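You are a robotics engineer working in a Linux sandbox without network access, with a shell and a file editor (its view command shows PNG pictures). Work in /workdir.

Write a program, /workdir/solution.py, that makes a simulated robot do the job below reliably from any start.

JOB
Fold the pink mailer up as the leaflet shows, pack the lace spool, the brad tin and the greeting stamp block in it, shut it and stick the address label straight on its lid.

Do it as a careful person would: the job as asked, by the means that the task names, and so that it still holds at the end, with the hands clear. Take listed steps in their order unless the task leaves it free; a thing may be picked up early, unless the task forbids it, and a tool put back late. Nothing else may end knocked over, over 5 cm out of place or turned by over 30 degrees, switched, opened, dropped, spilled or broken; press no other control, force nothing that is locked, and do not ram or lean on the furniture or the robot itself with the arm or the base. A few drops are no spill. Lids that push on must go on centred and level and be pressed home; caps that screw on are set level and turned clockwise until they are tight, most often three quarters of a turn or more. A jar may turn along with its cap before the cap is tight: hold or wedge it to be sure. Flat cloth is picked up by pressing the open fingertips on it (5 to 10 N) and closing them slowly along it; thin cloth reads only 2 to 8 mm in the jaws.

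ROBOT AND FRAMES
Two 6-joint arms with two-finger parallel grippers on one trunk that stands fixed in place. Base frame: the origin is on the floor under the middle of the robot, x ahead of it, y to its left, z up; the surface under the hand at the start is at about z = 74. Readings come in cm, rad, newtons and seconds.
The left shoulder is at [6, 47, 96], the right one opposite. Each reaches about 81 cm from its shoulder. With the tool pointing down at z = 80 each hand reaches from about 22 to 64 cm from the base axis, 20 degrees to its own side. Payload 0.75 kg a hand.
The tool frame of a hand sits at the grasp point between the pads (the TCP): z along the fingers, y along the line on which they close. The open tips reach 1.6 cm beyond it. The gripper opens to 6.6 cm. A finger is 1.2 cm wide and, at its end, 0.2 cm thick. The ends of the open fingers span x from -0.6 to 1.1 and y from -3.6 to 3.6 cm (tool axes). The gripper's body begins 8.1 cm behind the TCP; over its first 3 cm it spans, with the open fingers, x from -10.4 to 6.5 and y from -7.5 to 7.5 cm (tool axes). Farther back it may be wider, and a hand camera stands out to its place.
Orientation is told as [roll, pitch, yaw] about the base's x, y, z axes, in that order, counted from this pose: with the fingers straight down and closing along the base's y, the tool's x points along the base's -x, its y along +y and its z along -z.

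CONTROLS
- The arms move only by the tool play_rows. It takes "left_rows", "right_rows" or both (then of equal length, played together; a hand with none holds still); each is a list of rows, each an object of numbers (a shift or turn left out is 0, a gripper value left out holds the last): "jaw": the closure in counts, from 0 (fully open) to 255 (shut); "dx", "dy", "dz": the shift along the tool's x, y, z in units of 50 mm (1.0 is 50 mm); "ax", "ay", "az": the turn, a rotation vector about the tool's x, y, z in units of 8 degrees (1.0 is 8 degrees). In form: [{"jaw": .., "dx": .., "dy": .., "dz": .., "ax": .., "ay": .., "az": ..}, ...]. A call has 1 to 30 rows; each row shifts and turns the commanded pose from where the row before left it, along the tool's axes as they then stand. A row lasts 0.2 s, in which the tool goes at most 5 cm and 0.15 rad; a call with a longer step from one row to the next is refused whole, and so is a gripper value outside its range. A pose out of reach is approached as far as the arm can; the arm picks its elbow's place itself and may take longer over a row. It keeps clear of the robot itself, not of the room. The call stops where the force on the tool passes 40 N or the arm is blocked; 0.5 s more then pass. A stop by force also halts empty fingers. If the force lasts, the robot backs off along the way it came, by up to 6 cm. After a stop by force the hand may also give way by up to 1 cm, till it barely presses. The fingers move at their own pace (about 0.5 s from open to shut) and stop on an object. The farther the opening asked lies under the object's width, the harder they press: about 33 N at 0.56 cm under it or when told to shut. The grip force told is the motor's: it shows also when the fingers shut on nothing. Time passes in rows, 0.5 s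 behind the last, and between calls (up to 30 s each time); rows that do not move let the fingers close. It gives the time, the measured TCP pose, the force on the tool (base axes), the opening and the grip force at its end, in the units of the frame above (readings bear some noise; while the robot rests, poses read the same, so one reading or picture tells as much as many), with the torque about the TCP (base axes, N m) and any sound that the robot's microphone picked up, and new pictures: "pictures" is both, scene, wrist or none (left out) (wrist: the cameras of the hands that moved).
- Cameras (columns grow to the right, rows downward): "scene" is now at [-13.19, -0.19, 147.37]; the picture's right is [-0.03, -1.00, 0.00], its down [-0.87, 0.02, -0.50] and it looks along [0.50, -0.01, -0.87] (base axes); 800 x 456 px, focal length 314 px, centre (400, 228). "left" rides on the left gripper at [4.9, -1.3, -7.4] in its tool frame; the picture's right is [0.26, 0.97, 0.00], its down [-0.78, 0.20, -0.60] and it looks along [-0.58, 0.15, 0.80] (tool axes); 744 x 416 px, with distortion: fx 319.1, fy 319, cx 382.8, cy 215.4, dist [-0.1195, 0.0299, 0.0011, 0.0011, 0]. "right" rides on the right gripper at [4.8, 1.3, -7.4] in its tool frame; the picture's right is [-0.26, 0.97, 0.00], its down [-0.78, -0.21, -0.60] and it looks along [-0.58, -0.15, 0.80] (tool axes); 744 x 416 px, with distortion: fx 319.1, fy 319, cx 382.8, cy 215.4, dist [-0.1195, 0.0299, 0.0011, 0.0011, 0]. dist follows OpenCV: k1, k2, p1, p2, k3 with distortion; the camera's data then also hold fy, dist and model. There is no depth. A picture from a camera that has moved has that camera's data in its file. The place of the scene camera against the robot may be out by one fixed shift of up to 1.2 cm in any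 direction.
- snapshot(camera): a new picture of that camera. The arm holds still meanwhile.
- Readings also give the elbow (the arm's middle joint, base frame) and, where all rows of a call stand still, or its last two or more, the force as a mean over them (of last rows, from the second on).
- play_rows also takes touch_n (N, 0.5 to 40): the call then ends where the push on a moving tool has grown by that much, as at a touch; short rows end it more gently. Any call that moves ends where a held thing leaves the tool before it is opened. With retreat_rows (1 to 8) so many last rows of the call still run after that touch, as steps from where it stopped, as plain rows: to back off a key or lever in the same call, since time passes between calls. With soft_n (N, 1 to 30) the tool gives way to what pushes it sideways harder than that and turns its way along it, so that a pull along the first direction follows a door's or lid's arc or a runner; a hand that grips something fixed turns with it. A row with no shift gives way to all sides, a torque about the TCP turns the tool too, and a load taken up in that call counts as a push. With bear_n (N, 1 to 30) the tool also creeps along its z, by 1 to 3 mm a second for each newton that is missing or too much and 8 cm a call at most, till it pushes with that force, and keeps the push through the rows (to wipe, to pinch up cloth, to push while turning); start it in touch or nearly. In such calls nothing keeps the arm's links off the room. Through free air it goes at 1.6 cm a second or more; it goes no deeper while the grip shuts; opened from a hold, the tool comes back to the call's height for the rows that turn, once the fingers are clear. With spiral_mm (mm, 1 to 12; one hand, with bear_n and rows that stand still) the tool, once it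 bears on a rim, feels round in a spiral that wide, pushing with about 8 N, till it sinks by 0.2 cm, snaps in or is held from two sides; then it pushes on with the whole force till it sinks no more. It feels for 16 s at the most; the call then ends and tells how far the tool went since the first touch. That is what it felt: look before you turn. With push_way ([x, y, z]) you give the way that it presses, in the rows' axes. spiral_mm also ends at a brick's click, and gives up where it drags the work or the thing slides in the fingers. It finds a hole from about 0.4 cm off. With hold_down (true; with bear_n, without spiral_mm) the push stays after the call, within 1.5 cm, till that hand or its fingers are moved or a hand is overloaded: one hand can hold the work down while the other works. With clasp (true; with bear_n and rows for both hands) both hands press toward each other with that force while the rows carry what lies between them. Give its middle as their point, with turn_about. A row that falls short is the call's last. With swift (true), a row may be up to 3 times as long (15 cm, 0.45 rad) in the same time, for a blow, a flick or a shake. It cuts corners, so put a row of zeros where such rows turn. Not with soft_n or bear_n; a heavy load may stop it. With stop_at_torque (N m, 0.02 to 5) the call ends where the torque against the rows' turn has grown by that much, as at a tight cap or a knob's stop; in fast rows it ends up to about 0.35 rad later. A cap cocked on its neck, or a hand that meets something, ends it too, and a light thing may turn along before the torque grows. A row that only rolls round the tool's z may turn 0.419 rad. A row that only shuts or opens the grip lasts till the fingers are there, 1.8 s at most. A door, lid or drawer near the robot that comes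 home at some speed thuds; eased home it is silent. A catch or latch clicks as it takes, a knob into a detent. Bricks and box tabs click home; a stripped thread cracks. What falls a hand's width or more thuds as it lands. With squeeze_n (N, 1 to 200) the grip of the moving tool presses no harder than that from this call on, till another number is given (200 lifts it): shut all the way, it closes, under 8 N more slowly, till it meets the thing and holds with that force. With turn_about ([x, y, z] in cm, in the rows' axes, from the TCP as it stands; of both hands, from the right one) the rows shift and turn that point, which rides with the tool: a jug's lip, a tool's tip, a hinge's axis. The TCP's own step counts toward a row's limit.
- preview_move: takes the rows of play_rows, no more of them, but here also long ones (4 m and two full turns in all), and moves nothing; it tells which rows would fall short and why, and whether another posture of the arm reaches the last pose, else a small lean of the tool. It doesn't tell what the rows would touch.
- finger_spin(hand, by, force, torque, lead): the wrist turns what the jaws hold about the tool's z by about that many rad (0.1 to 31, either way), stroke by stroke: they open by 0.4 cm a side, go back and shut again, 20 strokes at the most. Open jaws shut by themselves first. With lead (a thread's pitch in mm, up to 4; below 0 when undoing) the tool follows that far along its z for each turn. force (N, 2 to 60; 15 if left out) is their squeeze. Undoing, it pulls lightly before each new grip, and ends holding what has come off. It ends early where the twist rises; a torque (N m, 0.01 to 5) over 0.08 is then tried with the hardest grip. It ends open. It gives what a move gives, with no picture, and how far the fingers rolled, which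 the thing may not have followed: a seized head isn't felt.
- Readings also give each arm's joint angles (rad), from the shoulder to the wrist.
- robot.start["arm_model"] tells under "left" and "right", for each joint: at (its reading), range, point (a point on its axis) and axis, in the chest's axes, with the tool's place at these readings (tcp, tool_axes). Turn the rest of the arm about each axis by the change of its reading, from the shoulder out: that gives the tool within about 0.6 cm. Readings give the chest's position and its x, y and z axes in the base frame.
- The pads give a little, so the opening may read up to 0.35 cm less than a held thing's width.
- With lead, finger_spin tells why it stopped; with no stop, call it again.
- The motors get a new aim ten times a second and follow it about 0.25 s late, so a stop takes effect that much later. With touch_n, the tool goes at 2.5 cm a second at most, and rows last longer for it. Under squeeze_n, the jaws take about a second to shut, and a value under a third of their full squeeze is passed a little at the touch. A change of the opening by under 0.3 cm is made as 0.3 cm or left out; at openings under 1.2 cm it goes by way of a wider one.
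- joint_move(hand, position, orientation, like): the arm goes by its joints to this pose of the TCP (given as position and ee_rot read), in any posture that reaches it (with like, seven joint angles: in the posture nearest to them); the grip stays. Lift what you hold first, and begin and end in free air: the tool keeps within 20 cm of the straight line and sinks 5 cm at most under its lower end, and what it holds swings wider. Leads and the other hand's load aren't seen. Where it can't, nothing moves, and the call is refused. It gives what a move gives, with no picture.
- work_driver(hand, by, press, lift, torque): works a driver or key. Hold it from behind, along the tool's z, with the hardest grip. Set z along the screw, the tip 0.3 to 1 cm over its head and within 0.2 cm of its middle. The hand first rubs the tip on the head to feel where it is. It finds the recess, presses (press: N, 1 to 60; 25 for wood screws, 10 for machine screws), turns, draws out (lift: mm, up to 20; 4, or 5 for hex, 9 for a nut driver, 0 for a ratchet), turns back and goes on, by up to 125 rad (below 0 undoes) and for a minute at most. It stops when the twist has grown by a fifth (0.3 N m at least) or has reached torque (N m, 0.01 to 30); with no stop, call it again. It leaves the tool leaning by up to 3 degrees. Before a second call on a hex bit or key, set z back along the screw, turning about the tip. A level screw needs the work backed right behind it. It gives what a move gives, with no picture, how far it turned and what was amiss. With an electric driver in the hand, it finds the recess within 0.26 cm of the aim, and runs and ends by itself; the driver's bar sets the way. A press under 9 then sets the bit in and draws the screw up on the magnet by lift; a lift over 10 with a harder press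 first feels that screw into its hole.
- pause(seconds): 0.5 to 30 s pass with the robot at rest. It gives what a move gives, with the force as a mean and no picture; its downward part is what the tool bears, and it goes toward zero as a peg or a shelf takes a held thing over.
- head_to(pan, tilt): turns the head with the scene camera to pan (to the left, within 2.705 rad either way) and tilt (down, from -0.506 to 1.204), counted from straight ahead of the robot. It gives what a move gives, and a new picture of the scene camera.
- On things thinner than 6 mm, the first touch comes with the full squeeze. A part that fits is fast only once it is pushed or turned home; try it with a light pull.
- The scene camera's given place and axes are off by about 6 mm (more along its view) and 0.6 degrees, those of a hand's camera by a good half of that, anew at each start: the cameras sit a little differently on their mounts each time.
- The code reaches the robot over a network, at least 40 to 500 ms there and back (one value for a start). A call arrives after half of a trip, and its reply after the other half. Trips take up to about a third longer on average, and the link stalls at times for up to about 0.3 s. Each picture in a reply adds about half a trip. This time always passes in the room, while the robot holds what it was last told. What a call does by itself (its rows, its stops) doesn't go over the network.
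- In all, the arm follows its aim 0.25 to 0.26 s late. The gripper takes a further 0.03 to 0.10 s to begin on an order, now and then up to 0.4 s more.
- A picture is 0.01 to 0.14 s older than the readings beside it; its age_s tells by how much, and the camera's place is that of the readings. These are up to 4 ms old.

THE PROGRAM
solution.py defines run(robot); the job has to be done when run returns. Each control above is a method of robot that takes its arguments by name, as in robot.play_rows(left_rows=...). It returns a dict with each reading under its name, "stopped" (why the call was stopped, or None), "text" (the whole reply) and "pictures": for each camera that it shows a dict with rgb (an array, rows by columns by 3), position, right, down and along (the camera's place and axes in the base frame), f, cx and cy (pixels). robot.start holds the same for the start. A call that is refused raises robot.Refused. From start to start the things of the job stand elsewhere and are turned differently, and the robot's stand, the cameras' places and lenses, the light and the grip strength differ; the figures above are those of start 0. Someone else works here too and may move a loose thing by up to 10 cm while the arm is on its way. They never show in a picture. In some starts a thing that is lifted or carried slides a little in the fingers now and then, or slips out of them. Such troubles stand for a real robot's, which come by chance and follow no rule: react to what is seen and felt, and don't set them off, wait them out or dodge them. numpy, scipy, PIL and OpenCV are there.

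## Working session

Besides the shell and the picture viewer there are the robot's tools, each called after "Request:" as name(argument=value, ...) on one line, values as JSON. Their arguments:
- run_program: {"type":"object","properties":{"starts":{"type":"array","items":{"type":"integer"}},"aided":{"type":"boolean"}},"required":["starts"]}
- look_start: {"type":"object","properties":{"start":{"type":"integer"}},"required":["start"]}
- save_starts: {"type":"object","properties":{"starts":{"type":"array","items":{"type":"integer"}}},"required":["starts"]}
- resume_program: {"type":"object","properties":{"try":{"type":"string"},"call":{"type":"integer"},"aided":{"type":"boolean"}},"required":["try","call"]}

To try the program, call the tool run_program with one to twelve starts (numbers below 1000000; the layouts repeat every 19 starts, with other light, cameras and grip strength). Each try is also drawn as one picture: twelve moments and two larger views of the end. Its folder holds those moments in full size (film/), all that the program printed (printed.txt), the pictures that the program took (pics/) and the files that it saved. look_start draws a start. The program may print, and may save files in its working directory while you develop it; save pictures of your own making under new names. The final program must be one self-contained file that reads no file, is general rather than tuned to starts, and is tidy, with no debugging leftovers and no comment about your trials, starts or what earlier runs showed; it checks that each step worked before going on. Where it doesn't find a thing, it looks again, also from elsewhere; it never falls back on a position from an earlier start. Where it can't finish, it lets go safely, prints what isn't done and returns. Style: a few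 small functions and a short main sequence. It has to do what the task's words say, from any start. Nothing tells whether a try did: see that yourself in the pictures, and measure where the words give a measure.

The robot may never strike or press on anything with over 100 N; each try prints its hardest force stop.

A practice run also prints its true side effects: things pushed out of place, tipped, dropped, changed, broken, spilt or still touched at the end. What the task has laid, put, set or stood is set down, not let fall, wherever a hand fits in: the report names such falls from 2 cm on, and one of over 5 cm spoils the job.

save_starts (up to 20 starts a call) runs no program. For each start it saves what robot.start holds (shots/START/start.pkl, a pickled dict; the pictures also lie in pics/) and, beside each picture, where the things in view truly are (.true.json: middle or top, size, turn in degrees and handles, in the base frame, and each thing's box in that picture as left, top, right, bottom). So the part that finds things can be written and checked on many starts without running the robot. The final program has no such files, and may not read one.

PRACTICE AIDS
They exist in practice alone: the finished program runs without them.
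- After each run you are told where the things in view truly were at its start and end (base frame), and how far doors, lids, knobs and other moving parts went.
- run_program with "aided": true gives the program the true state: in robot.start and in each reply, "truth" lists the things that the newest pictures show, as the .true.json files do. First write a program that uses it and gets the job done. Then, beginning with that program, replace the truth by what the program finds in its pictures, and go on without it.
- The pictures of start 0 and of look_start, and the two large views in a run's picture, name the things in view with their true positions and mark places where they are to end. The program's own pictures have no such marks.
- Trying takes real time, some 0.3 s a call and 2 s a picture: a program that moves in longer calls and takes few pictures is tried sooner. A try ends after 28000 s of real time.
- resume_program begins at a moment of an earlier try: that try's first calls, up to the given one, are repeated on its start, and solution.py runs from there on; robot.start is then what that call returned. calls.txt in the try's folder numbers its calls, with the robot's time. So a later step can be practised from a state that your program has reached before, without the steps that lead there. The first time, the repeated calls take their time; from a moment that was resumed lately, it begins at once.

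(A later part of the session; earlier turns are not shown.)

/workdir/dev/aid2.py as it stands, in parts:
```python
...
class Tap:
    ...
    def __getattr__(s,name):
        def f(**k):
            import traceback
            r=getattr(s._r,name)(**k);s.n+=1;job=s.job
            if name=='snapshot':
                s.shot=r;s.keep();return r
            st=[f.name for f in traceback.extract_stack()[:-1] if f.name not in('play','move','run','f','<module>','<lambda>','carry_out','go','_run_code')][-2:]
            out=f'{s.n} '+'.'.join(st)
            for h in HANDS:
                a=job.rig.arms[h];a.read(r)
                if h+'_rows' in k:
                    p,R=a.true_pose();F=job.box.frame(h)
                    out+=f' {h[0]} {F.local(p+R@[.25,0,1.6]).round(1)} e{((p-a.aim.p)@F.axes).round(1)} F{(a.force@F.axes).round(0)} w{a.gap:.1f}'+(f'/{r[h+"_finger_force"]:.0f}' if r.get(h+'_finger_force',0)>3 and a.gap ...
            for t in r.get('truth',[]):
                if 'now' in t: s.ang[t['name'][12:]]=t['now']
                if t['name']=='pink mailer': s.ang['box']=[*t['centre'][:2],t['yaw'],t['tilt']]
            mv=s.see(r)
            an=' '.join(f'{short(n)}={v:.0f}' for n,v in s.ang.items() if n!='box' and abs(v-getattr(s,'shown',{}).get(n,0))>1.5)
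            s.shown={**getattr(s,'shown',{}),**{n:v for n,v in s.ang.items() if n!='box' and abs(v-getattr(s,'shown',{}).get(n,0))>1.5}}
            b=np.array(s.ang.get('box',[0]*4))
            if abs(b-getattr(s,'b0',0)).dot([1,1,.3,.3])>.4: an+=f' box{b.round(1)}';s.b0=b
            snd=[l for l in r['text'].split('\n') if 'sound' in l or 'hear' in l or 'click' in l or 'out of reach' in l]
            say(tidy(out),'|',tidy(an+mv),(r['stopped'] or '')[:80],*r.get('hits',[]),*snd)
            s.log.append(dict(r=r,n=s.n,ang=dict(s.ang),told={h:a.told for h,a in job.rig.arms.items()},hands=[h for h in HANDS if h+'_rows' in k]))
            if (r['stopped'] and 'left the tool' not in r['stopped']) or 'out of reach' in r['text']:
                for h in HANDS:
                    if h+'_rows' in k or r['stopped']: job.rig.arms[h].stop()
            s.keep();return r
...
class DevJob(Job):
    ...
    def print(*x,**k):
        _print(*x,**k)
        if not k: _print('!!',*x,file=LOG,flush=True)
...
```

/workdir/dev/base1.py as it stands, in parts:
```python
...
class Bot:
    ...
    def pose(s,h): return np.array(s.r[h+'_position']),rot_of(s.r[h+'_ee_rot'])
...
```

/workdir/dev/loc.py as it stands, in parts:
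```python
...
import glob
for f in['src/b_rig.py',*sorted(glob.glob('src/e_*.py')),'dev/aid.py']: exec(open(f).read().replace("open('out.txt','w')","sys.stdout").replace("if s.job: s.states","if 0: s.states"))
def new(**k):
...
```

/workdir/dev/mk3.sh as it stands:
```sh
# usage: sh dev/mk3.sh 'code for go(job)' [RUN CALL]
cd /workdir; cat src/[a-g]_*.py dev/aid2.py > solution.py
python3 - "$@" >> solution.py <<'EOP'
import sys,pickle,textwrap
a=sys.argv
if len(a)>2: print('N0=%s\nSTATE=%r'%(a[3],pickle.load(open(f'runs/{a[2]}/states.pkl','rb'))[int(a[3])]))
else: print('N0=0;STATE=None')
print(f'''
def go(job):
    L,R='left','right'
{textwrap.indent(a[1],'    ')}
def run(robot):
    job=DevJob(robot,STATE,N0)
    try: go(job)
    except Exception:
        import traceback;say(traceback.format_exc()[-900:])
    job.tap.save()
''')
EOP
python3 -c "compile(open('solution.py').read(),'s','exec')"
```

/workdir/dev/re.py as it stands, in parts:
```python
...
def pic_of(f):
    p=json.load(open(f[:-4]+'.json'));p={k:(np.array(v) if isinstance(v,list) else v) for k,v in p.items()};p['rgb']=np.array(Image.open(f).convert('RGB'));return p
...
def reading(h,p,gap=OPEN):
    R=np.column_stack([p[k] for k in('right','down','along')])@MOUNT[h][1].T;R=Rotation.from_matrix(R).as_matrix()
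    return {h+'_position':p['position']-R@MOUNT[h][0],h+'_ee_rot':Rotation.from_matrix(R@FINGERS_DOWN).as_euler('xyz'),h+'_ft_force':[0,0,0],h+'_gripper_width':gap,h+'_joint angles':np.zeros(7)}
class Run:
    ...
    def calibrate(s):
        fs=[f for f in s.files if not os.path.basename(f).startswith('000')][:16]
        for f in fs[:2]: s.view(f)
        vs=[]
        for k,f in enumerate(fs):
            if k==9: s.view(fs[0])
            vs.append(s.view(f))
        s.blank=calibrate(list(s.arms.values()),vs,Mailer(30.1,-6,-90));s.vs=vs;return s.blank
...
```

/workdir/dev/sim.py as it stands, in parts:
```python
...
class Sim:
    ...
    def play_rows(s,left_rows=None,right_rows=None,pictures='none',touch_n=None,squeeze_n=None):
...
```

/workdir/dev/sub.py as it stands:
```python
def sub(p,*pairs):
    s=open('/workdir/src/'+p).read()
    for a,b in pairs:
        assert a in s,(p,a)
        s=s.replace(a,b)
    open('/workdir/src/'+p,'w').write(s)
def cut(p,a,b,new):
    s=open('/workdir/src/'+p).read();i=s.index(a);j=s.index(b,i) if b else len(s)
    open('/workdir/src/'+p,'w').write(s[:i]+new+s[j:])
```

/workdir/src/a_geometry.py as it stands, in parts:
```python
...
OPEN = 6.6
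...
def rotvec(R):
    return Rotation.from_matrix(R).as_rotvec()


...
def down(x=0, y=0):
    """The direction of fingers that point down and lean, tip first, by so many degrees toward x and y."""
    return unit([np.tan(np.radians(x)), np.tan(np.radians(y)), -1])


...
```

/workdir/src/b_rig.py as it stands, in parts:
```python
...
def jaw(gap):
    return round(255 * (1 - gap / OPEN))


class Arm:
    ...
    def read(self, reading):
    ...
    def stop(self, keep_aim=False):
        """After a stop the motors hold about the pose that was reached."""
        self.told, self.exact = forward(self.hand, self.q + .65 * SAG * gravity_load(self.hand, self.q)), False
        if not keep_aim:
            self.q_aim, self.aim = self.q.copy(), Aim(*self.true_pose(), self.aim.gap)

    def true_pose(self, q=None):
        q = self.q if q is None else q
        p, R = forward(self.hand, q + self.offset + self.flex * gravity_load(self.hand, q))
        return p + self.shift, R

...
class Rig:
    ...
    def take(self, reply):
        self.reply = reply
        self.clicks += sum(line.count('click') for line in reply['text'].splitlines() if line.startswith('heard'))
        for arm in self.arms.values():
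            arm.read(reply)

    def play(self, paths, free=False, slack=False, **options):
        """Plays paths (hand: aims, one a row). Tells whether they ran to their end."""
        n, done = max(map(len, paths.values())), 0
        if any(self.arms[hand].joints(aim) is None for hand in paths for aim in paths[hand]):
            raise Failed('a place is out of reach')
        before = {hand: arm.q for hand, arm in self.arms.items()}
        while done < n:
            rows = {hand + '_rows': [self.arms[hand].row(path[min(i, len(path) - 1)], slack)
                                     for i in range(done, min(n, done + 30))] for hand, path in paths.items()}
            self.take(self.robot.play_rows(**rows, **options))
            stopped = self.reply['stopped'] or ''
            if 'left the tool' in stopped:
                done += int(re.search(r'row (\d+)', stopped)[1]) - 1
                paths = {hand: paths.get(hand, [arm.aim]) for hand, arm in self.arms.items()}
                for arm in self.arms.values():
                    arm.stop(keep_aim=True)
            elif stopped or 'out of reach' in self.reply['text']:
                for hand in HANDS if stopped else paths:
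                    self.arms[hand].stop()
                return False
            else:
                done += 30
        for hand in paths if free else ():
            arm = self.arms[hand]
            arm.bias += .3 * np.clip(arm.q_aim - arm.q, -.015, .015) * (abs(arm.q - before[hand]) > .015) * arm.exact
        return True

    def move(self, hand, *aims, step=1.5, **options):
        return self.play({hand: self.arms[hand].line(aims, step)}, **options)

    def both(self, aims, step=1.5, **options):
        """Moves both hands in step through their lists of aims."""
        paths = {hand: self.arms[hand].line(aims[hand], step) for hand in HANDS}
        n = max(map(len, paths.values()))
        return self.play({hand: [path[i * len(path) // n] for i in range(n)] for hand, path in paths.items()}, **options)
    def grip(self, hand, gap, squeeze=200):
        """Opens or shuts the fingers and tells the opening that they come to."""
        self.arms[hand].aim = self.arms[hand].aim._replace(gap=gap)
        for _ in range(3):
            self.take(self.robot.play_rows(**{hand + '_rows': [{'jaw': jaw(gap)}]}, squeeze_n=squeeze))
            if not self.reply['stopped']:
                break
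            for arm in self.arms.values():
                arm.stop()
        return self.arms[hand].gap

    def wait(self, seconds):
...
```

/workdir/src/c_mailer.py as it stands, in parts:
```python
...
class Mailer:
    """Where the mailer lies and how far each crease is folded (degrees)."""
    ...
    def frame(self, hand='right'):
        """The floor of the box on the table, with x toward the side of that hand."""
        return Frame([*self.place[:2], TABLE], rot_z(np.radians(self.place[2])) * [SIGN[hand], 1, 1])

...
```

Request:
run_program(starts=[84], aided=true)

```text
start 84: the program ran to its end; ended at 849 s after 363 calls; force stops 2, the hardest at 45 N; side effects: swap box front is still touched; picture: runs/104_start84/film.png
truly, at the start (base frame, cm): pink mailer middle [26.3, -1.1, 74.1], turned -110.0 degrees; lace spool middle [30.7, 39.5, 75.3], turned 84.0 degrees; pink mailer inside top [26.7, -1.3, 74.3], turned -110.0 degrees; brad tin middle [29.7, 30.1, 75.3], turned -96.0 degrees; greeting stamp block middle [35.2, 34.2, 75.3], turned -96.0 degrees; address label middle [42.0, 33.5, 82.0], turned -96.0 degrees; pink mailer back wall middle [34.6, -4.1, 74.1], turned to -0.0 degrees (shut 90.0, open 0.0); pink mailer left back ear middle [38.4, 6.7, 74.1], turned to 0.0 degrees (shut 90.0, open 0.0); pink mailer lid middle [42.7, -7.1, 74.1], turned to -0.0 degrees (shut 90.0, open 0.0); pink mailer left outer wall middle [30.6, 10.6, 74.1], turned to -0.0 degrees (shut 90.0, open 0.0); pink mailer left lid wing middle [46.4, 2.8, 74.1], turned to 0.0 degrees (shut 90.0, open 0.0); pink mailer left wall top middle [31.8, 13.9, 74.1], turned to 0.0 degrees (shut 90.0, open 0.0); pink mailer right back ear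 middle [30.6, -14.9, 74.1], turned to 0.0 degrees (shut 90.0, open 0.0); pink mailer left inner wall middle [33.0, 17.1, 74.1], turned to 0.0 degrees (shut 90.0, open 0.0); pink mailer front wall middle [18.1, 1.9, 74.1], turned to 0.0 degrees (shut 90.0, open 0.0); pink mailer left front ear middle [22.1, 12.6, 74.1], turned to -0.0 degrees (shut 90.0, open 0.0)
truly, at the end (base frame, cm): pink mailer middle [39.5, -0.2, 74.2], turned -90.0 degrees; lace spool middle [40.9, 3.2, 75.2], turned 13.0 degrees; pink mailer inside top [39.9, -0.2, 74.3], turned -90.0 degrees; brad tin middle [40.8, -3.7, 75.2], turned 149.0 degrees; greeting stamp block middle [37.0, -0.1, 75.1], turned -89.0 degrees; address label middle [42.0, 33.5, 82.0], turned -96.0 degrees; pink mailer left front ear middle [36.3, 8.8, 77.2], turned to 89.5 degrees (shut 90.0, open 0.0); pink mailer front wall middle [33.8, -0.2, 77.3], turned to 89.6 degrees (shut 90.0, open 0.0); pink mailer left wall top middle [39.4, 8.8, 80.5], turned to 81.7 degrees (shut 90.0, open 0.0); pink mailer left inner wall middle [39.4, 8.5, 77.5], turned to 97.6 degrees (shut 90.0, open 0.0); pink mailer tuck flap middle [45.4, -0.1, 94.2], turned to -0.0 degrees (shut 90.0, open 0.0); pink mailer left outer wall middle [39.4, 9.2, 77.3], turned to 89.6 degrees (shut 90.0, open 0.0); pink mailer right lid wing middle [45.4, -10.7, 86.0], turned to 0.1 degrees (shut 90.0, open 0.0); pink mailer lid middle [45.3, -0.1, 85.9], turned to -0.2 degrees (shut 90.0, open 0.0); pink mailer back wall middle [45.2, -0.1, 77.3], turned to 89.4 degrees (shut 90.0, open 0.0); pink mailer left lid wing middle [45.2, 10.4, 86.0], turned to 0.0 degrees (shut 90.0, open 0.0)
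truly, parts that move: pink mailer back wall turns from 90 (shut) to 0 (open) degrees: -0 at the start, -0 to 89.4 on the way, 89.4 at the end; pink mailer left back ear turns from 90 (shut) to 0 (open) degrees: 0 at the start, 0 to 150.7 on the way, 89.5 at the end; pink mailer lid turns from 90 (shut) to 0 (open) degrees: -0 at the start, -0.2 to -0 on the way, -0.2 at the end; pink mailer left outer wall turns from 90 (shut) to 0 (open) degrees: -0 at the start, -0 to 90.4 on the way, 89.6 at the end; pink mailer left lid wing turns from 90 (shut) to 0 (open) degrees: 0 at the start, 0 to 0.1 on the way, 0 at the end; pink mailer left wall top turns from 90 (shut) to 0 (open) degrees: 0 at the start, 0 to 98.1 on the way, 81.7 at the end; pink mailer right back ear turns from 90 (shut) to 0 (open) degrees: 0 at the start, -0.1 to 154.4 on the way, 89.5 at the end; pink mailer left inner wall turns from 90 (shut) to 0 (open) degrees: 0 at the start, 0 to 109.9 on the way, 97.6 at the end
```

```bash
cd /workdir && cp dev/final_098.py solution.py; tail -22 runs/104_start84/out.txt | cut -c1-420; grep '^==' runs/104_start84/out.txt | tr '\n' ';'
```

```text
344 pack.stow l [3.3 1.5 1.8] e[-0.2 0.1 0.2] F[-1 0 2] w4.0/13 |  spool[41 3 75.6 13]t0 
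345 pack.stow l [3.4 1.4 0.7] e[-0.1 0 0.1] F[3 -2 2] w4.0/13 |  spool[40.9 3.1 74.4 13]t0 
346 stow.grip l [3.2 1.5 0.6] e[-0.3 0.1 0] F[-1 1 1] w5.2 |  spool[40.9 3 74.2 13]t0 
347 pack.stow l [25.9 -1.8 12.8] e[-0.1 0.2 0.3] F[-5 4 -2] w5.2 |  box[39.5 -0.2 -90 0] block[37 -0.1 74.2 -89]t0 
== end at call 347
bias [array([-0.07, -0.13, -0.24, -0.08,  0.05,  0.04]), array([-0.01,  0.01, -0.22,  0.12, -0.05,  0.07])]
348 tr l [22.4 -0.9 19] e[-0.1 0.1 0] F[2 -3 0] w6.6 |  
  350 look lr a0.88 [-0.6 0 0.1] lwt=90/82 rwt=90/81 riw=90/99
351 tr l [3.8 -5.4 15.4] e[-0.1 0.2 0.2] F[3 -2 1] w3.0 |  
  352 look r a0.95 [-0.6 -0.1 -0.3] lwt=90/82 rwt=90/81 riw=90/99
353 tr l [4 -5.7 4.3] e[0.1 -0.1 -0.2] F[0 0 1] w3.0 |  
354 hold_front.grip l [4 -5.7 4.1] e[0.1 -0.1 -0.4] F[1 0 1] w0.2 |  
355 _run_module_as_main.hold_front l [4 -5.7 4.1] e[-0.6 0.5 1.1] F[-3 1 13] w0.2 |  spool[40.9 3.1 74.4 12]t0 
  356 look r a0.88 [-0.7 -0.1 -0.3] lwt=90/82 rwt=90/81 riw=90/99
[ 38.84  -0.28 -90.3 ] {'front wall': 90, 'back wall': np.float64(88.87676242113632), 'lid': 0.0, 'tuck flap': 0.0, 'left front ear': 90, 'left back ear': 90, 'left outer wall': 90, 'left wall top': 90, 'left inner wall': 90, 'left lid wing': 0.0, 'right front ear': 90, 'right back ear': 90, 'right outer wall': 90, 'right wall top': 90, 'right inner wall': 90, 'right lid wing': 0.0}
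357 tr r [13.1 6 23.7] e[0.1 0 -0.2] F[1 -1 2] w4.0 |  
358 tr r [13.1 6 20.3] e[0.1 0 -0.1] F[1 -2 1] w4.0 |  
[ 19.06  34.36 106.67  99.81  77.23  42.7 ] [ 19.16  34.27 106.54  99.82  77.09  42.51] [ 0.02 -0.01 -0.22  0.12 -0.1   0.01] [-1.    1.   -0.05  1.    1.   -1.  ] True [ 43.57 -13.76  93.4 ] [ 43.28 -13.82  92.74]
360 _run_module_as_main r [8.9 6 20.4] e[-0.1 -0.1 0] F[2 -5 2] w4.0 |  
[ 24.5   35.97 102.95 103.69  73.41  43.51] [ 24.38  35.92 102.96 103.61  73.35  43.46] [ 0.02 -0.01 -0.22  0.12 -0.1   0.01] [ 1.  1. -1.  1. -1.  1.] True [43.57 -9.45 93.59] [43.16 -9.63 92.85]
362 _run_module_as_main r [5.5 6 20.5] e[-0.1 -0.1 0.1] F[3 -4 2] w4.0 |  
[ 28.6   37.57  99.1  106.29  70.04  45.05] [ 28.52  37.69  99.14 106.41  70.08  44.51] [ 0.02 -0.01 -0.22  0.12 -0.1   0.01] [ 1.  1. -1.  1. -1.  1.] True [43.49 -6.01 93.71] [43.12 -6.24 92.98]
== 0 finding the blank from call 0;== 1 sliding it into place from call 40;== 2 the front wall from call 69;== 3 the right front ear from call 101;== 4 the right back ear from call 114;== 5 the left front ear from call 135;== 6 the left back ear from call 150;== 7 squaring the front wall from call 171;== 8 the back wall from call 184;== 9 the left side from call 213;== 10 the right side from call 243;== 11 packing the stamp block from call 284;== 12 packing the brad tin from call 315;== 13 packing the lace spool from call 331;== end at call 347;
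```

```bash
cd /workdir && cat > /tmp/r2.py <<'E'
exec(open('/workdir/dev/re.py').read())
r=Run('102_start84');b=r.calibrate()
for f in r.files[18:]:
    h='left' if 'left' in f else 'right';a=r.arms[h];a.read(reading(h,pic_of(f)));p,R=a.true_pose()
    tip=p+R@[.25,0,1.6]
    aim=Mailer(38,0,-90).frame(h).aim((22,0,19),down(x=-20),(1,0,0),OPEN)
    if h=='right': print(os.path.basename(f)[:5],tip.round(1),np.degrees(rotvec(R@aim.R.T)).round(1),end=' | ')
E
python3 /tmp/r2.py; grep -v 'play_rows\|snapshot' runs/102_start84/calls.txt | tr '\n' ';'; cat runs/102_start84/printed.txt
```

```text
055_r [ 36.5 -28.1  93.6] [3.2 1.3 0.8] | 057_r [ 36.5 -28.1  93.6] [3.2 1.2 0.8] | 073_r [ 37.1 -28.   93. ] [ 0.1  0.1 -0. ] | 075_r [ 37. -28.  93.] [ 0.2  0.  -0. ] | 088_r [ 37.2 -27.9  93. ] [ 0.2 -0.3 -0.1] | 091_r [ 37.1 -27.9  93. ] [ 0.2 -0.3 -0.1] | 093_r [ 37.1 -27.9  93. ] [ 0.2 -0.3 -0.1] | 096_r [ 37.1 -27.9  93.1] [ 0.2 -0.3 -0.1] | 099_r [ 37.1 -27.9  93.1] [ 0.2 -0.4 -0.1] | 109_r [ 37.1 -27.9  93. ] [ 0.  -0.2  0.1] | 111_r [ 37.1 -27.9  93. ] [ 0.  -0.2  0.1] | 114_r [ 37.1 -27.9  93. ] [ 0.1 -0.2  0.1] | 117_r [ 37.1 -28.   93. ] [ 0.1 -0.3  0.1] | 127_r [ 37.1 -27.9  93.2] [ 0.5 -0.2  0.3] | 130_r [ 37.2 -27.9  93.3] [ 0.6 -0.3  0.3] | 132_r [ 37.2 -27.9  93.4] [ 0.6 -0.4  0.3] | 135_r [ 37.2 -27.8  93.5] [ 0.6 -0.6  0.4] | 143_r [ 37.1 -28.1  93. ] [0.3 0.  0.3] | 145_r [ 37.  -28.1  93. ] [0.3 0.  0.3] | 147_r [ 37.  -28.1  93. ] [0.3 0.1 0.3] | 150_r [ 37.  -28.2  93.1] [0.3 0.  0.3] | 158_r [ 37.1 -27.8  93.1] [0.1 0.  0.1] | 167_r [ 37.1 -28.   93.3] [ 0.1 -0.2  0.6] | 171_r [ 37.  -28.   93.3] [ 0.1 -0.1  0.6] | 213_r [ 37.1 -27.8  93.2] [ 0.1 -0.1  0.2] | 215_r [ 37.1 -27.9  93.2] [ 0.1 -0.1  0.1] | 224_r [ 37.  -28.   93.2] [-0.1 -0.1 -0.2] | 239_r [ 37.1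 -27.9  93. ] [ 0.2 -0.1  0.3] | 241_r [ 37.  -27.9  93. ] [ 0.2 -0.   0.3] | 244_r [ 36.9 -28.   93.1] [ 0.2 -0.   0.3] | 254_r [ 37.1 -28.   93. ] [ 0.2  0.1 -0.2] | 314_r [ 36.9 -28.   93. ] [-0.2  0.3  0.1] | 315_r [ 36.9 -28.   93. ] [-0.2  0.3  0.1] | 325_r [ 37.3 -27.8  93.2] [ 0.4 -0.3  0.3] | 326_r [ 37.3 -27.8  93.2] [ 0.4 -0.3  0.3] | 344_r [ 36.3 -29.   92.6] [ 4.2 -4.3  0.5] | 345_r [ 36.3 -29.   92.6] [ 4.2 -4.3  0.5] | 354_r [ 37.  -23.1  92.6] [ 3.7 -3.3  1. ] | 369_r [ 37.2 -22.9  92.6] [ 3.8 -3.6  1. ] | 375_r [ 37.2 -22.9  92.6] [ 3.8 -3.6  1. ] | 386_r [ 37.2 -22.9  92.6] [ 3.7 -3.5  1. ] | 392_r [ 37.2 -22.9  92.6] [ 3.7 -3.5  1. ] | 402_r [ 37.2 -22.9  92.6] [ 3.7 -3.5  1. ] | 411_r [ 37.2 -22.9  92.5] [ 3.7 -3.4  1. ] | 413_r [ 37.2 -22.9  92.5] [ 3.7 -3.4  1. ] | 417_r [ 37.2 -22.9  92.5] [ 3.7 -3.4  1. ] | 429_r [ 36.9 -22.8  92.6] [ 3.6 -3.6  1.1] | 435_r [ 36.8 -22.8  92.5] [ 3.6 -3.4  1.1] | 437_r [ 36.8 -22.8  92.4] [ 3.5 -3.4  1.1] | 441_r [ 36.8 -22.8  92.4] [ 3.5 -3.3  1.1] | 453_r [ 37.  -22.6  92.7] [ 3.1 -3.6  1.1] | 459_r [ 36.9 -22.6  92.5] [ 3.  -3.4  1.1] | 461_r [ 36.9 -22.6  92.5] [ 3.  -3.4  1.1] | 465_r [ 36.8 -22.6  92.4] [ 3.  -3.3  1.1] | 477_r [ 37.3 -22.4  92.7] [ 3.3 -3.8  0.7] | 483_r [ 37.1 -22.4  92.5] [ 3.2 -3.6  0.6] | 485_r [ 37.1 -22.4  92.4] [ 3.2 -3.5  0.6] | 497_r [ 37.1 -22.4  92.3] [ 3.1 -3.4  0.6] | 499_r [ 37.1 -22.4  92.3] [ 3.1 -3.4  0.6] | 504_r [ 37.1 -22.4  92.3] [ 3.1 -3.4  0.6] | 515_r [ 37.4 -22.3  92.9] [ 3.5 -4.3  0.2] | 2 1.8 s joint_move;5 7.9 s joint_move;99 237.2 s pause;112 274.1 s pause;133 329.3 s pause;148 373.1 s pause;169 428.3 s pause;210 539.5 s pause;258 646.9 s joint_move;269 666.2 s joint_move;375 896.9 s pause;398 947.3 s pause;421 998.9 s pause;458 1074.0 s pause;the tuck flap: the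 tuck flap springs back too far
the tuck flap: the tuck flap springs back too far
the tuck flap: the tuck flap springs back too far
the tuck flap: the tuck flap springs back too far
Not done: the tuck flap, the right wing, the left wing, shutting the lid, the label, pressing the label on
```

```bash
cd /workdir && sed -n '268,305p' runs/102_start84/calls.txt | awk '{printf "%s %.1f %s; ",$1,$2-p,$4;p=$2}'; echo; sed -n '/^def raise_side/,$p' src/e_fold.py; sed -n '/^== 10/,/^== 11/p' runs/104_start84/out.txt | cut -c1-230
```

```text
268 665.2 play_rows; 269 1.0 joint_move; 270 4.3 play_rows; 271 0.2 snapshot; 272 0.7 snapshot; 273 2.5 play_rows; 274 2.1 play_rows; 275 1.8 play_rows; 276 3.7 play_rows; 277 2.7 play_rows; 278 4.1 play_rows; 279 3.2 play_rows; 280 2.1 play_rows; 281 0.2 snapshot; 282 0.8 snapshot; 283 5.4 play_rows; 284 3.7 play_rows; 285 3.7 play_rows; 286 3.3 play_rows; 287 1.7 play_rows; 288 2.8 play_rows; 289 1.6 play_rows; 290 1.9 play_rows; 291 1.3 play_rows; 292 2.7 play_rows; 293 1.9 play_rows; 294 1.2 play_rows; 295 0.9 play_rows; 296 1.9 play_rows; 297 4.1 play_rows; 298 4.3 play_rows; 299 0.3 snapshot; 300 0.6 snapshot; 301 3.1 play_rows; 302 1.1 play_rows; 303 0.9 play_rows; 304 1.1 play_rows; 305 1.8 play_rows; 
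def raise_side(job, hand):
    """Gets a finger behind the edge of a side, which the other hand lifts by tipping the box, and bends the side up."""
    side, holder = job.box.frame(hand), OTHER[hand]
    resting = job.rig.arms[holder].aim

    def at(angle, tip, out=0., z=0.):
        edge = vec(2 * HALF_WIDTH * cos(tip) - HALF_WIDTH + SIDE * cos(angle), -1.5,
                   2 * HALF_WIDTH * sin(tip) + SIDE * sin(angle))
        return side.aim(edge + (out, 0, z - 2.5), down(x=-22), (1, 0, 0), 0)
    job.travel(hand, at(15, 15, 1.8, 5))
    job.rig.move(holder, *(tipped(job, holder, resting, tip) for tip in (5, 10, 16)), step=.6)
    job.rig.move(hand, at(15, 15, 1.3, -2))
    job.rig.move(hand, at(25, 15, .1), at(35, 15), at(42, 15), step=.6)
    tips = np.linspace(14, 0, 10)
    job.rig.play({hand: [at(52 - 2 / 3 * tip, tip) for tip in tips],
                  holder: [tipped(job, holder, resting, 1.07 * tip) for tip in tips]})
    job.rig.move(hand, *(at(angle, 0) for angle in range(55, 96, 5)), step=1)
    job.rig.move(hand, *(at(angle, 0) for angle in range(85, 40, -10)), at(45, 0, 2))


def roll_side(job, hand):
    """Pushes a side upright, rolls its inner half over the ears and pinches that in till the tabs are in their slots."""
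    side = job.box.frame(hand)

    def at(u, z, gap, lean=4, force=(0, 0, 0)):
        aim = side.aim((u, -.5, z), down(x=-lean, y=10), (0, 1, 0), gap, finger=(-1, 0, 0))
        return pushing(hand, aim, side.axes @ force)

    def rising(a, out=0.):
        return at(HALF_WIDTH + SIDE * cos(a) + .9 + out, SIDE * sin(a) - 2.8, np.interp(a, (45, 80), (0, OPEN)), force=(-2, 0, 0))

    def rolling(a):
        radius = np.interp(a, (0, 85, 160), (3.9, 3.4, 5.5))
        u, z = 9 - radius * sin(a) + .45 * min(0, cos(a)), 6.4 + radius * cos(a)
        gap = min(np.interp(a, (110, 135), (11.3, 9.6)) - u, OPEN)
        return at(u, z, gap, np.interp(a, (120, 160), (4, 0)), vec(-cos(min(a, 90)), 0, -1.1 * sin(min(a, 90))) * 19 / radius)
    first = job.box.angles[hand + ' outer wall'] - 5
    job.travel(hand, rising(first, 1.5))
    job.rig.move(hand, *map(rising, np.linspace(first + 6, 90, 7)), step=1)
    job.rig.move(hand, *map(rolling, range(5, 96, 10)), step=.8)
    job.rig.move(hand, *map(rolling, range(100, 161, 5)), step=.5)
    clicks = job.rig.clicks
    for _ in range(4):
        job.rig.move(hand, at(8.3, 1.2, 1.4, lean=0), at(8.9, 1.2, 0, lean=0), step=.2)
        job.rig.move(hand, at(8.9, 1.4, 0, 0, (0, 0, -26)), step=.3)
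        if job.rig.clicks > clicks:
            job.rig.move(hand, at(8.9, 1.4, 0, 0), step=.5)
        job.rig.grip(hand, 2)
        job.rig.move(hand, at(8, 1.4, 2, lean=0), step=.5)
        if job.rig.clicks > clicks:
            break
    top = side.aim((8.8, -1.5, 6.7), down(y=5), (0, 1, 0), 0)
    job.rig.move(hand, at(7.5, 8, 3, lean=0), shifted(top, z=1.3))
    job.rig.move(hand, top, pushing(hand, top, vec(0, 0, -14)), top, shifted(top, z=2), step=.4)
    return job.rig.clicks > clicks


def side_grip(box, hand, gap=0):
    return box.frame(hand).aim((EAR_X, -2.6, 3), down(), (0, 1, 0), gap)


def hold_side(job, hand):
    """Takes the box by a finished side."""
    job.approach(hand, side_grip(job.box, hand, 3))
    job.rig.grip(hand, 0)
    job.rig.move(hand, pushing(hand, side_grip(job.box, hand), vec(0, 0, -4)), step=.3)


def draw_box(job, hand):
    """Draws the box, by the side that a hand holds, to its working place."""
    job.rig.move(hand, side_grip(job.box, hand), side_grip(Mailer(*job.place), hand), step=.8)
    job.box.place = job.place.copy()
    job.rig.move(hand, pushing(hand, side_grip(job.box, hand), vec(0, 0, -4)), step=.3)
== 10 the right side from call 243
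  244 look l a0.89 [-0.7 0 0.2] lwt=90/81
245 tr l [9.1 -2.7 3] e[0.1 -0.1 0] F[0 0 2] w3.0 |  
246 hold_side.grip l [9 -2.7 3] e[0 -0.1 0] F[2 -1 5] w0.8/33 | rbe=89 
247 fold_right_side.hold_side l [9 -2.7 3] e[-0.2 0 0.4] F[4 -4 9] w0.8/33 |  
248 fold_right_side.release r [8.9 2.3 3.5] e[0 0 0] F[3 -2 5] w0.2 |  
249 release.grip r [8.9 2.3 3.4] e[-0.1 0 -0.1] F[2 -1 1] w2.7 |  
250 fold_right_side.release r [8.8 -2 9.1] e[-0.2 -0.1 0] F[-4 2 -2] w2.7 |  
251 tr r [8.8 -2.1 15.5] e[-0.1 -0.1 0] F[0 0 -3] w2.7 |  
252 travel.restate |  
253 tr r [22.8 -0.5 18.8] e[0.1 -0.1 -0.2] F[-3 3 -1] w6.6 |  
  254 look r a0.94 [-0.6 -0.2 -0.5] lwt=90/82 liw=90/99
  255 look r a0.96 [-0.6 -0.3 -0.4] lwt=90/82 liw=90/99
256 tr r [23.6 -1.5 10.4] e[0.2 0 -0.4] F[0 1 2] w0.0 |  
257 fold_side.raise_side l [9.8 -2.7 2.9] e[-0.2 0.1 0.5] F[-4 3 0] w0.8/33 |  box[38.2 -4.6 -90 16] 
258 fold_side.raise_side r [22.9 -1.5 3.6] e[-0.1 0 -0.2] F[0 1 2] w0.0 |  
259 fold_side.raise_side r [18.8 -1.3 11.4] e[0.2 0.2 0.1] F[2 0 -3] w0.0 | row=16 rwt=9 riw=8 
260 fold_side.raise_side l [9.1 -2.5 3] e[-0.1 0.3 0.4] F[6 -3 4] w0.8/33 r [18.1 -1.5 7.6] e[0.5 0 -0.4] F[3 -2 3] w0.0 | row=38 rwt=12 riw=11 box[38.3 -4.9 -90 0] 
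261 fold_side.raise_side r [8.4 -1.3 10.5] e[0.3 0.2 -0.3] F[5 -3 1] w0.0 | row=90 rwt=9 rfe=90 riw=7 
262 fold_side.raise_side r [20.7 -1.5 7.1] e[-0.1 0 0.2] F[-2 4 -4] w0.0 | rwt=1 riw=1 
263 tr r [22.6 0 19.2] e[0 0 0.2] F[-1 1 -4] w6.6 |  
  264 look r a0.96 [-0.7 -0.1 -0.1] lwt=90/82 liw=90/98 rfe=76/90 row=45/90
  265 look r a0.96 [-0.7 -0.1 -0.1] lwt=90/82 liw=90/98 rfe=75/90 row=45/90
266 tr r [21.7 -0.8 5.6] e[0 -0.2 -0.2] F[0 1 2] w0.0 | row=43 box[38.4 -4.8 -89 0] 
267 fold_side.roll_side r [13.2 -0.6 10.3] e[0.1 0.1 -0.2] F[4 -3 0] w6.6 | row=88 rwt=5 riw=4 box[38.7 -4.5 -89 0] 
268 fold_side.roll_side r [8.3 -0.7 5.4] e[-0.3 0.1 0.1] F[1 -2 3] w6.0 | rwt=98 riw=11 
269 fold_side.roll_side r [7.9 -0.7 1.1] e[-0.4 0 0.2] F[0 -1 3] w2.9 | riw=63 
270 fold_side.roll_side r [8.8 -0.4 1.1] e[-0.1 0.1 -0.1] F[1 0 0] w0.8/23 | row=90 rwt=72 riw=108 box[38.8 -4.6 -88 0] 
271 fold_side.roll_side r [8.8 -0.5 1.1] e[-1.5 1.3 2.1] F[-7 7 22] w0.8/24 | rwt=74 riw=107 
272 roll_side.grip r [8.8 -0.5 1.1] e[-1.5 1.3 2.1] F[1 -1 0] w2.0 | rwt=76 riw=103  right hand out of reach, approached as far as the arm can: row 1 (row 1: the arm can't take that pose from this posture; short by 0.0 cm and 0.08
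273 fold_side.roll_side r [9.7 -1.3 0.3] e[0.7 -0.9 -1.1] F[-10 5 6] w2.1 | rwt=79 box[38.5 -4.9 -89 0] 
274 fold_side.roll_side r [9.3 -1.5 0.3] e[0.5 -1 -0.9] F[6 -8 27] w0.8/33 | riw=100 box[38.2 -5.2 -89 0]  heard: click, click
275 fold_side.roll_side r [9.3 -1.5 0.3] e[-0.9 0.3 1.3] F[4 -3 8] w0.8/34 |  stopped in row 6 (right hand): the force on the tool passed its limit at 41 N (t
276 fold_side.roll_side r [9.1 -0.6 1.1] e[0.2 -0.1 -0.3] F[7 -4 0] w0.8/34 | lwt=84 liw=97 box[38.9 -4.9 -87 2] 
277 roll_side.grip r [8.8 -0.4 1.3] e[-0.1 0.1 -0.1] F[3 -2 0] w2.0 | rwt=81 box[38.5 -5.2 -88 1] 
278 fold_side.roll_side r [9 -0.5 1.2] e[0 0 -0.2] F[-3 3 -2] w2.0 |  box[38.5 -5.1 -88 0] 
279 fold_side.roll_side r [8.6 -1.5 7.8] e[-0.2 0 -0.2] F[4 -4 0] w0.0 | lwt=82 
280 fold_side.roll_side r [8.6 -1.4 8.9] e[-0.2 0.1 0.2] F[-1 0 -4] w0.0 | liw=99 box[38.3 -5.2 -89 0] 
281 tr r [8.7 -1.5 15.2] e[-0.1 0 0.1] F[1 0 -3] w0.0 |  
282 travel.restate |  
283 tr r [22.9 -0.4 19] e[0 0.1 0] F[-2 5 -1] w6.6 |  
  284 look r a0.93 [-0.6 -0.1 -0.6] lwt=90/82 liw=90/99 rwt=90/81 riw=90/99
== 11 packing the stamp block from call 284
```

```bash
cd /workdir && grep -H 'out of reach' runs/08[3-9]*/out.txt runs/09*/out.txt runs/10*/out.txt | cut -c1-60,130-330 | head -20; python3 - <<'E'
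import pickle,numpy as np
L=pickle.load(open('runs/104_start84/log.pkl','rb'))
for d in L:
    if d['n'] in(270,271,272,273):
        print(d['n'],np.round(d['r']['right_joint angles'],2),d['r']['right_position'],d['r']['right_ee_rot'],np.round(d['told']['right'][0],2))
        if d['n']==272: print(d['r']['text'][:700])
E
```

```text
runs/083_start37/out.txt:!! the back wall: a place is out of
runs/084_start27/out.txt:271 roll_side.grip r [9 -0.5 1.1] eroached as far as the arm can: row 1 (row 1: the arm can't take that pose from this posture; short by 0.0 cm and 0.087 rad)
runs/084_start29/out.txt:233 roll_side.grip l [8.8 -0.6 1.1]oached as far as the arm can: row 1 (row 1: the arm can't take that pose from this posture; short by 0.0 cm and 0.105 rad)
runs/084_start34/out.txt:261 roll_side.grip l [8.8 -0.4 1.2]ch, approached as far as the arm can: row 1 (row 1: the arm can't take that pose from this posture; short by 0.0 cm and 0.105 rad)
runs/099_start25/out.txt:274 _run_module_as_main.put l [35.7 approached as far as the arm can: row 1 (row 1: the arm would meet the robot's body; short by 0.8 cm and 0.017 rad)
runs/099_start25/out.txt:275 _run_module_as_main.put l [35.7pproached as far as the arm can: row 1 (row 1: the arm would meet the robot's body; short by 1.1 cm and 0.0 rad)
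runs/099_start25/out.txt:277 _run_module_as_main.put l [35.6 approached as far as the arm can: row 1 (row 1: the arm would meet the robot's body; short by 1.1 cm and 0.0 rad)
runs/099_start25/out.txt:279 _run_module_as_main.put l [35.6, approached as far as the arm can: row 1 (row 1: the arm would meet the robot's body; short by 1.4 cm and 0.017 rad)
runs/099_start25/out.txt:    raise Failed('a place is out of
runs/099_start25/out.txt:<run_path>.Failed: a place is out o
runs/100_start25/out.txt:283 _run_module_as_main.put l [30.1 approached as far as the arm can: row 1 (row 1: the arm would meet the robot's body; short by 0.5 cm and 0.0 rad)
runs/100_start25/out.txt:284 _run_module_as_main.put l [30.1 approached as far as the arm can: row 1 (row 1: the arm would meet the robot's body; short by 0.9 cm and 0.0 rad)
runs/100_start25/out.txt:286 _run_module_as_main.put l [30.2 approached as far as the arm can: row 1 (row 1: the arm would meet the robot's body; short by 0.9 cm and 0.0 rad)
runs/100_start25/out.txt:288 _run_module_as_main.put l [30.1, approached as far as the arm can: row 1 (row 1: the arm would meet the robot's body; short by 1.5 cm and 0.017 rad)
runs/100_start25/out.txt:    raise Failed('a place is out of
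runs/100_start25/out.txt:<run_path>.Failed: a place is out o
runs/104_start84/out.txt:272 roll_side.grip r [8.8 -0.5 1.1]each, approached as far as the arm can: row 1 (row 1: the arm can't take that pose from this posture; short by 0.0 cm and 0.087 rad)
270 [ 0.92  0.6   0.    1.75 -0.28  0.65 -2.03] [36.88, -12.31, 76.94] [-0.016, 0.232, -3.122] [ 37.43 -11.62  78.2 ]
271 [ 0.92  0.6   0.    1.75 -0.28  0.65 -2.04] [36.84, -12.3, 76.89] [-0.018, 0.232, -3.115] [ 35.57 -13.86  74.78]
272 [ 0.92  0.6   0.    1.75 -0.28  0.65 -2.04] [36.86, -12.32, 76.9] [-0.019, 0.231, -3.117] [ 35.57 -13.86  74.78]
time: 675.0
left_position: [35.4, 3.97, 78.8]
left_ee_rot: [0.007, 0.0, -3.079]
left_ft_force: [-0.8, 2.7, 6.4]
left_mean force: [-0.96, 2.8, 6.95]
left_moment: [0.0, -0.02, 0.03]
left_gripper_width: 0.83
left_finger_force: 33.1
left_joint angles: [0.97, 0.791, 0.0, 1.269, 0.003, 1.075, -2.112]
left_elbow: [20.4, 25.91, 112.9]
right_position: [36.86, -12.32, 76.9]
right_ee_rot: [-0.019, 0.231, -3.117]
right_ft_force: [-0.6, -0.7, 0.0]
right_mean force: [-0.56, -0.66, 0.25]
right_moment: [0.02, 0.0, 0.02]
right_gripper_width: 2.02
right_finger_force: 0.2
right_joint angles: [0.915, 0.599, 0.0, 1.752, -0.279, 0.648, -2.042]
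right_elbow: [19.3, -29.69, 117.4]
right hand out of reach, approached
273 [ 0.92  0.57  0.    1.85 -0.34  0.53 -1.94] [35.86, -13.13, 76.1] [-0.061, 0.262, 3.137] [ 37.21 -12.1   78.72]
```

```bash
cd /workdir && for d in runs/083_* runs/084_* runs/104_*; do echo "# $d"; grep -B1 -A1 'roll_side.grip' $d/out.txt | grep -v '^--' | awk 'NR%3==1{k=($0 ~ /F\[[^]]* (1[5-9]|[2-4][0-9])\]/)} k' | sed -E 's/fold_side.roll_side|roll_side.//; s/box\[[^]]*\]//; s/(left|right) hand out of reach.*/OOR/; s/heard: //' | cut -c1-110; done | head -120
```

```text
# runs/083_start22
220  l [8.9 -0.4 1.2] e[-1.7 1.4 3.1] F[-8 6 22] w0.8/20 | lwt=76 liw=104 
221 grip l [9.4 -0.8 0.4] e[-1.2 1 2.3] F[-1 1 19] w2.0 | lwt=79 liw=101 
222  l [8.8 -0.3 1.5] e[-0.2 0.2 0.1] F[-1 0 -4] w1.9 |  
258  r [8.9 -0.5 1.2] e[-1.4 1.2 2.1] F[-2 3 21] w0.8/31 | rwt=72 
259 grip r [9.4 -1 0.3] e[-0.9 0.8 1.3] F[-1 4 17] w2.0 | riw=106 rwt=75 
260  r [8.4 -0.3 1.9] e[-0.5 0.2 0.5] F[-3 3 -3] w2.0 |  
262  r [8.8 0 1.8] e[-1.5 1.8 2.8] F[-2 6 28] w0.8/32 |  
263 grip r [9.4 -1 0.3] e[-0.9 0.8 1.3] F[-2 4 17] w2.1 | riw=100 rwt=80  click, click
264  r [8.7 -0.4 1.7] e[-0.3 0.1 0.3] F[-1 1 -3] w2.0 |  
# runs/083_start23
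246  l [8.9 -0.5 1.1] e[-1.7 1.3 3.2] F[0 1 24] w0.8/25 | lwt=75 liw=105 
247 grip l [9.4 -0.7 0.4] e[-1.3 1 2.5] F[-1 0 2] w2.0 | lwt=77 liw=102 stopped in row 1 (left hand): the forc
248 grip l [9.4 -0.7 0.4] e[0 0 0] F[-1 1 2] w2.0 |  
# runs/083_start37
291  l [9.1 -0.4 1.1] e[-1.5 1.3 3.1] F[-2 2 22] w0.8/26 | lwt=75 liw=105 rbe=92 
292 grip l [9.5 -0.7 0.4] e[-1.2 1.1 2.4] F[-1 2 23] w2.0 | lwt=77 liw=102 
293  l [8.7 -0.2 1.7] e[-0.3 0.3 0.3] F[-3 1 -4] w2.0 |   
333  r [8.9 -0.4 1.2] e[-1.4 1.3 2] F[-4 4 19] w0.8/27 |  
334 grip r [9.5 -0.9 0.3] e[-0.8 0.9 1.2] F[0 0 4] w2.0 | riw=103 rwt=77 stopped in row 1 (right hand): the fo
335 grip r [9.5 -0.9 0.3] e[0 0 0] F[0 -1 4] w2.0 |  
# runs/084_start25
# runs/084_start26
265  r [9 -0.5 1.2] e[-1.3 1.3 2] F[-5 5 21] w0.8/19 | rwt=72 riw=108 
266 grip r [9.5 -1 0.3] e[-0.8 0.8 1.2] F[-2 4 18] w2.0 | rwt=76 riw=104 
267  r [8.7 -0.3 1.7] e[-0.3 0.2 0.3] F[0 1 -4] w1.9 | riw=103 
269  r [8.9 -0.1 1.7] e[-1.3 1.7 2.5] F[-4 6 28] w0.8/33 | riw=101 
270 grip r [9.6 -1 0.3] e[-0.7 0.9 1.2] F[-3 4 18] w2.0 | rwt=81 riw=99  click, click
271  r [8.8 -0.4 1.7] e[-0.2 0.1 0.3] F[0 -1 -3] w2.0 |  
# runs/084_start27
229  l [8.8 -0.6 1.2] e[-1.7 1.2 3.1] F[-7 6 23] w0.8/28 | lwt=71 liw=109 rbe=90 
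230 grip l [9.4 -1 0.3] e[-1.2 0.8 2.1] F[-1 0 5] w2.0 | lwt=75 liw=106 stopped in row 1 (left hand): the forc
231 grip l [9.4 -1 0.3] e[0 0 0] F[-1 0 4] w2.0 |  
# runs/084_start29
232  l [8.8 -0.6 1.1] e[-1.8 1.1 2.9] F[-8 5 21] w0.8/18 | lwt=75 liw=105 
233 grip l [8.8 -0.6 1.1] e[-1.8 1.2 3] F[-3 1 0] w1.9 | liw=103  OOR
234  l [9.4 -1 0.3] e[0.5 -0.5 -1.1] F[-8 4 7] w2.0 | lwt=78 
278  r [8.9 -0.5 1.3] e[-1.4 1.3 2.3] F[-1 1 24] w0.8/33 |  
279 grip r [9.5 -0.9 0.4] e[-0.9 0.8 1.4] F[-1 0 20] w2.0 | rwt=76 riw=104 
280  r [8.8 -0.3 1.6] e[-0.2 0.2 0.2] F[0 1 -3] w2.0 |  
282  r [8.8 0 1.6] e[-1.5 1.7 2.6] F[-4 6 27] w0.8/33 |  
283 grip r [9.5 -0.8 0.4] e[-0.9 1 1.4] F[0 1 2] w2.0 | rwt=81 riw=99 stopped in row 1 (right hand): the force
284 grip r [9.5 -0.8 0.4] e[0 0 0] F[-1 1 2] w2.0 |  
# runs/084_start30
217  l [8.9 -0.5 1.2] e[-1.6 1.3 3.1] F[-6 4 23] w0.8/20 | lwt=79 liw=102 
218 grip l [9.3 -0.8 0.6] e[-1.3 1 2.5] F[0 0 23] w2.0 | liw=100 
219  l [8.9 -0.3 1.6] e[-0.1 0.2 0.2] F[-1 1 -3] w1.9 |  
254  r [8.9 -0.6 1] e[-1.4 1.2 1.9] F[-6 5 20] w0.8/22 | riw=107 rwt=74 
255 grip r [9.4 -0.9 0.4] e[-1 0.9 1.4] F[-1 2 23] w2.0 | riw=103 rwt=76 
256  r [8.8 -0.5 1.5] e[-0.2 0 0.1] F[-1 -1 -4] w2.0 |  
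# runs/084_start31
# runs/084_start32
231  l [8.8 -0.3 1] e[-1.8 1.5 2.9] F[-5 4 27] w0.8/29 | lwt=77 liw=104 
232 grip l [9.2 -0.5 0.4] e[-1.4 1.2 2.3] F[0 1 27] w2.0 | liw=101 
233  l [8.7 -0.2 1.3] e[-0.3 0.3 -0.1] F[0 0 -3] w2.0 |  
272  r [9 -0.5 1.2] e[-1.3 1.3 2.2] F[-5 5 20] w0.8/21 | rwt=74 riw=106 
273 grip r [9.5 -1 0.4] e[-0.8 0.8 1.4] F[-4 4 19] w2.1 | rwt=77 riw=103 
274  r [8.8 -0.3 1.7] e[-0.2 0.2 0.3] F[-1 2 -4] w2.0 |  
# runs/084_start33
262  r [9 -0.5 1.3] e[-1.1 1.5 2.3] F[-2 3 24] w0.8/30 |  
263 grip r [9.5 -1 0.5] e[-0.7 0.9 1.4] F[-1 2 19] w2.0 | riw=104 rwt=76 
264  r [8.9 -0.3 1.7] e[-0.1 0.1 0.3] F[-1 -1 -3] w2.0 |  
# runs/084_start34
260  l [8.8 -0.5 1.1] e[-1.8 1.1 3] F[-4 2 22] w0.8/24 | lwt=74 liw=106 rbe=96 
261 grip l [8.8 -0.4 1.2] e[-1.8 1.2 3] F[-3 2 -1] w2.0 | lwt=76 liw=103  OOR
262  l [9.6 -0.9 0.4] e[0.7 -0.5 -1] F[-10 6 9] w2.2 |   
305  r [9 -0.4 1.1] e[-1.2 1.4 2.1] F[-5 7 23] w0.8/24 | rwt=74 riw=106 
306 grip r [9.4 -0.9 0.5] e[-0.9 1 1.5] F[1 -2 4] w2.0 | rwt=76 riw=103 stopped in row 1 (right hand): the for
307 grip r [9.4 -0.9 0.5] e[0 0 0] F[1 0 4] w2.0 |  
# runs/084_start35
230  l [8.9 -0.5 1.1] e[-1.7 1.2 3] F[-8 5 21] w0.9/20 | lwt=75 liw=105  
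231 grip l [9.3 -0.8 0.5] e[-1.3 0.9 2.4] F[-1 0 5] w2.0 | lwt=76 liw=103 stopped in row 1 (left hand): the fo
232 grip l [9.3 -0.8 0.5] e[0 0 0] F[-1 0 2] w2.0 |  
# runs/084_start36
266  r [8.9 -0.4 1.3] e[-1.3 1.5 2.2] F[-2 4 24] w0.8/24 | riw=108 rwt=72 
267 grip r [9.4 -0.9 0.5] e[-0.8 1 1.3] F[2 -2 4] w2.0 | riw=104 rwt=75 stopped in row 1 (right hand): the for
268 grip r [9.4 -0.9 0.5] e[0 0 0] F[2 -2 4] w2.0 |  
# runs/084_start47
248  r [8.9 -0.5 1.2] e[-1.3 1.2 2] F[-8 6 23] w0.8/32 |  
249 grip r [9.4 -1 0.4] e[-0.9 0.8 1.2] F[-1 0 5] w2.0 | rwt=76 riw=104 stopped in row 1 (right hand): the for
250 grip r [9.4 -1 0.4] e[0 0 0] F[0 -1 2] w2.0 |  
# runs/104_start84
230  l [8.9 -0.5 1.1] e[-1.6 1.3 3] F[-5 4 21] w0.8/25 | lwt=72 liw=108 
231 grip l [9.5 -0.9 0.3] e[-1.1 0.9 2.1] F[-4 2 22] w2.1 | lwt=74 liw=106 
232  l [8.9 -0.4 1.5] e[-0.1 0.1 0.1] F[0 1 -3] w2.0 | lwt=76 liw=103 
234  l [8.9 -0.2 1.5] e[-1.7 1.5 3.4] F[-6 4 26] w0.8/33 | liw=102 
235 grip l [9.5 -0.7 0.3] e[-1.1 1 2.2] F[-2 0 6] w2.0 | lwt=81 liw=99 stopped in row 1 (left hand): the force
236 grip l [9.5 -0.7 0.3] e[0 0 0] F[0 0 4] w2.0 |  
```

```bash
cd /workdir && python3 - <<'E'
exec(open('dev/sub.py').read())
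sub('src/b_rig.py',
("""        for hand in paths if free else ():
            arm = self.arms[hand]
            arm.bias += .3 * np.clip(arm.q_aim - arm.q, -.015, .015) * (abs(arm.q - before[hand]) > .015) * arm.exact
""","""        for hand in paths if free else ():
            self.arms[hand].arrive(before[hand])
"""),
("""    def true_pose(self, q=None):
""","""    def arrive(self, start):
        \"\"\"Learns from a small miss at the end of a free move; a large one means that the motors hold another pose than counted.\"\"\"
        miss = self.q_aim - self.q
        self.exact &= abs(miss).max() < .03
        self.bias += .3 * np.clip(miss, -.015, .015) * (abs(self.q - start) > .015) * self.exact

    def true_pose(self, q=None):
"""),
("""        self.arms[hand].aim = self.arms[hand].aim._replace(gap=gap)
        for _ in range(3):
            self.take(self.robot.play_rows(**{hand + '_rows': [{'jaw': jaw(gap)}]}, squeeze_n=squeeze))
            if not self.reply['stopped']:
                break
            for arm in self.arms.values():
                arm.stop()
        return self.arms[hand].gap
""","""        arm = self.arms[hand]
        arm.aim = arm.aim._replace(gap=gap)
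        for _ in range(3):
            self.take(self.robot.play_rows(**{hand + '_rows': [{'jaw': jaw(gap)}]}, squeeze_n=squeeze))
            if 'out of reach' in self.reply['text']:
                arm.told, arm.exact = (arm.told[0], arm.pose[1]), False
            if not self.reply['stopped']:
                break
            for each in self.arms.values():
                each.stop()
"""))
sub('dev/aid2.py',("if (r['stopped'] and 'left the tool' not in r['stopped']) or 'out of reach' in r['text']:","if r['stopped'] and 'left the tool' not in r['stopped']:"))
E
grep -n '= job.rig.grip\|(job.rig.grip\|rig.grip(.*) [<>]' src/*.py
sh dev/mk3.sh 'side=job.box.frame(R);a=job.rig.arms[R]
def at(u,z,gap,lean=4,force=(0,0,0)): return pushing(R,side.aim((u,-.5,z),down(x=-lean,y=10),(0,1,0),gap,finger=(-1,0,0)),side.axes@force)
def show(): say("   miss",np.degrees(a.q_aim-a.q),a.exact)
job.rig.grip(R,2);show()
job.rig.move(R,at(8,1.4,2,lean=0),step=.5);show()
job.rig.move(R,at(7.5,8,3,lean=0));show()
job.rig.move(R,at(7.5,14,3,lean=0));show()
job.park(R);show()' 104_start84 271
```

```text
src/e_fold.py:158:    require(job.rig.grip(hand, 0) > .1, 'the fingers missed the ear')Traceback (most recent call last):
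  File "<stdin>", line 2, in <module>
  File "<string>", line 2, in sub
FileNotFoundError: [Errno 2] No such file or directory: '/workdir/src/src/b_rig.py'
```

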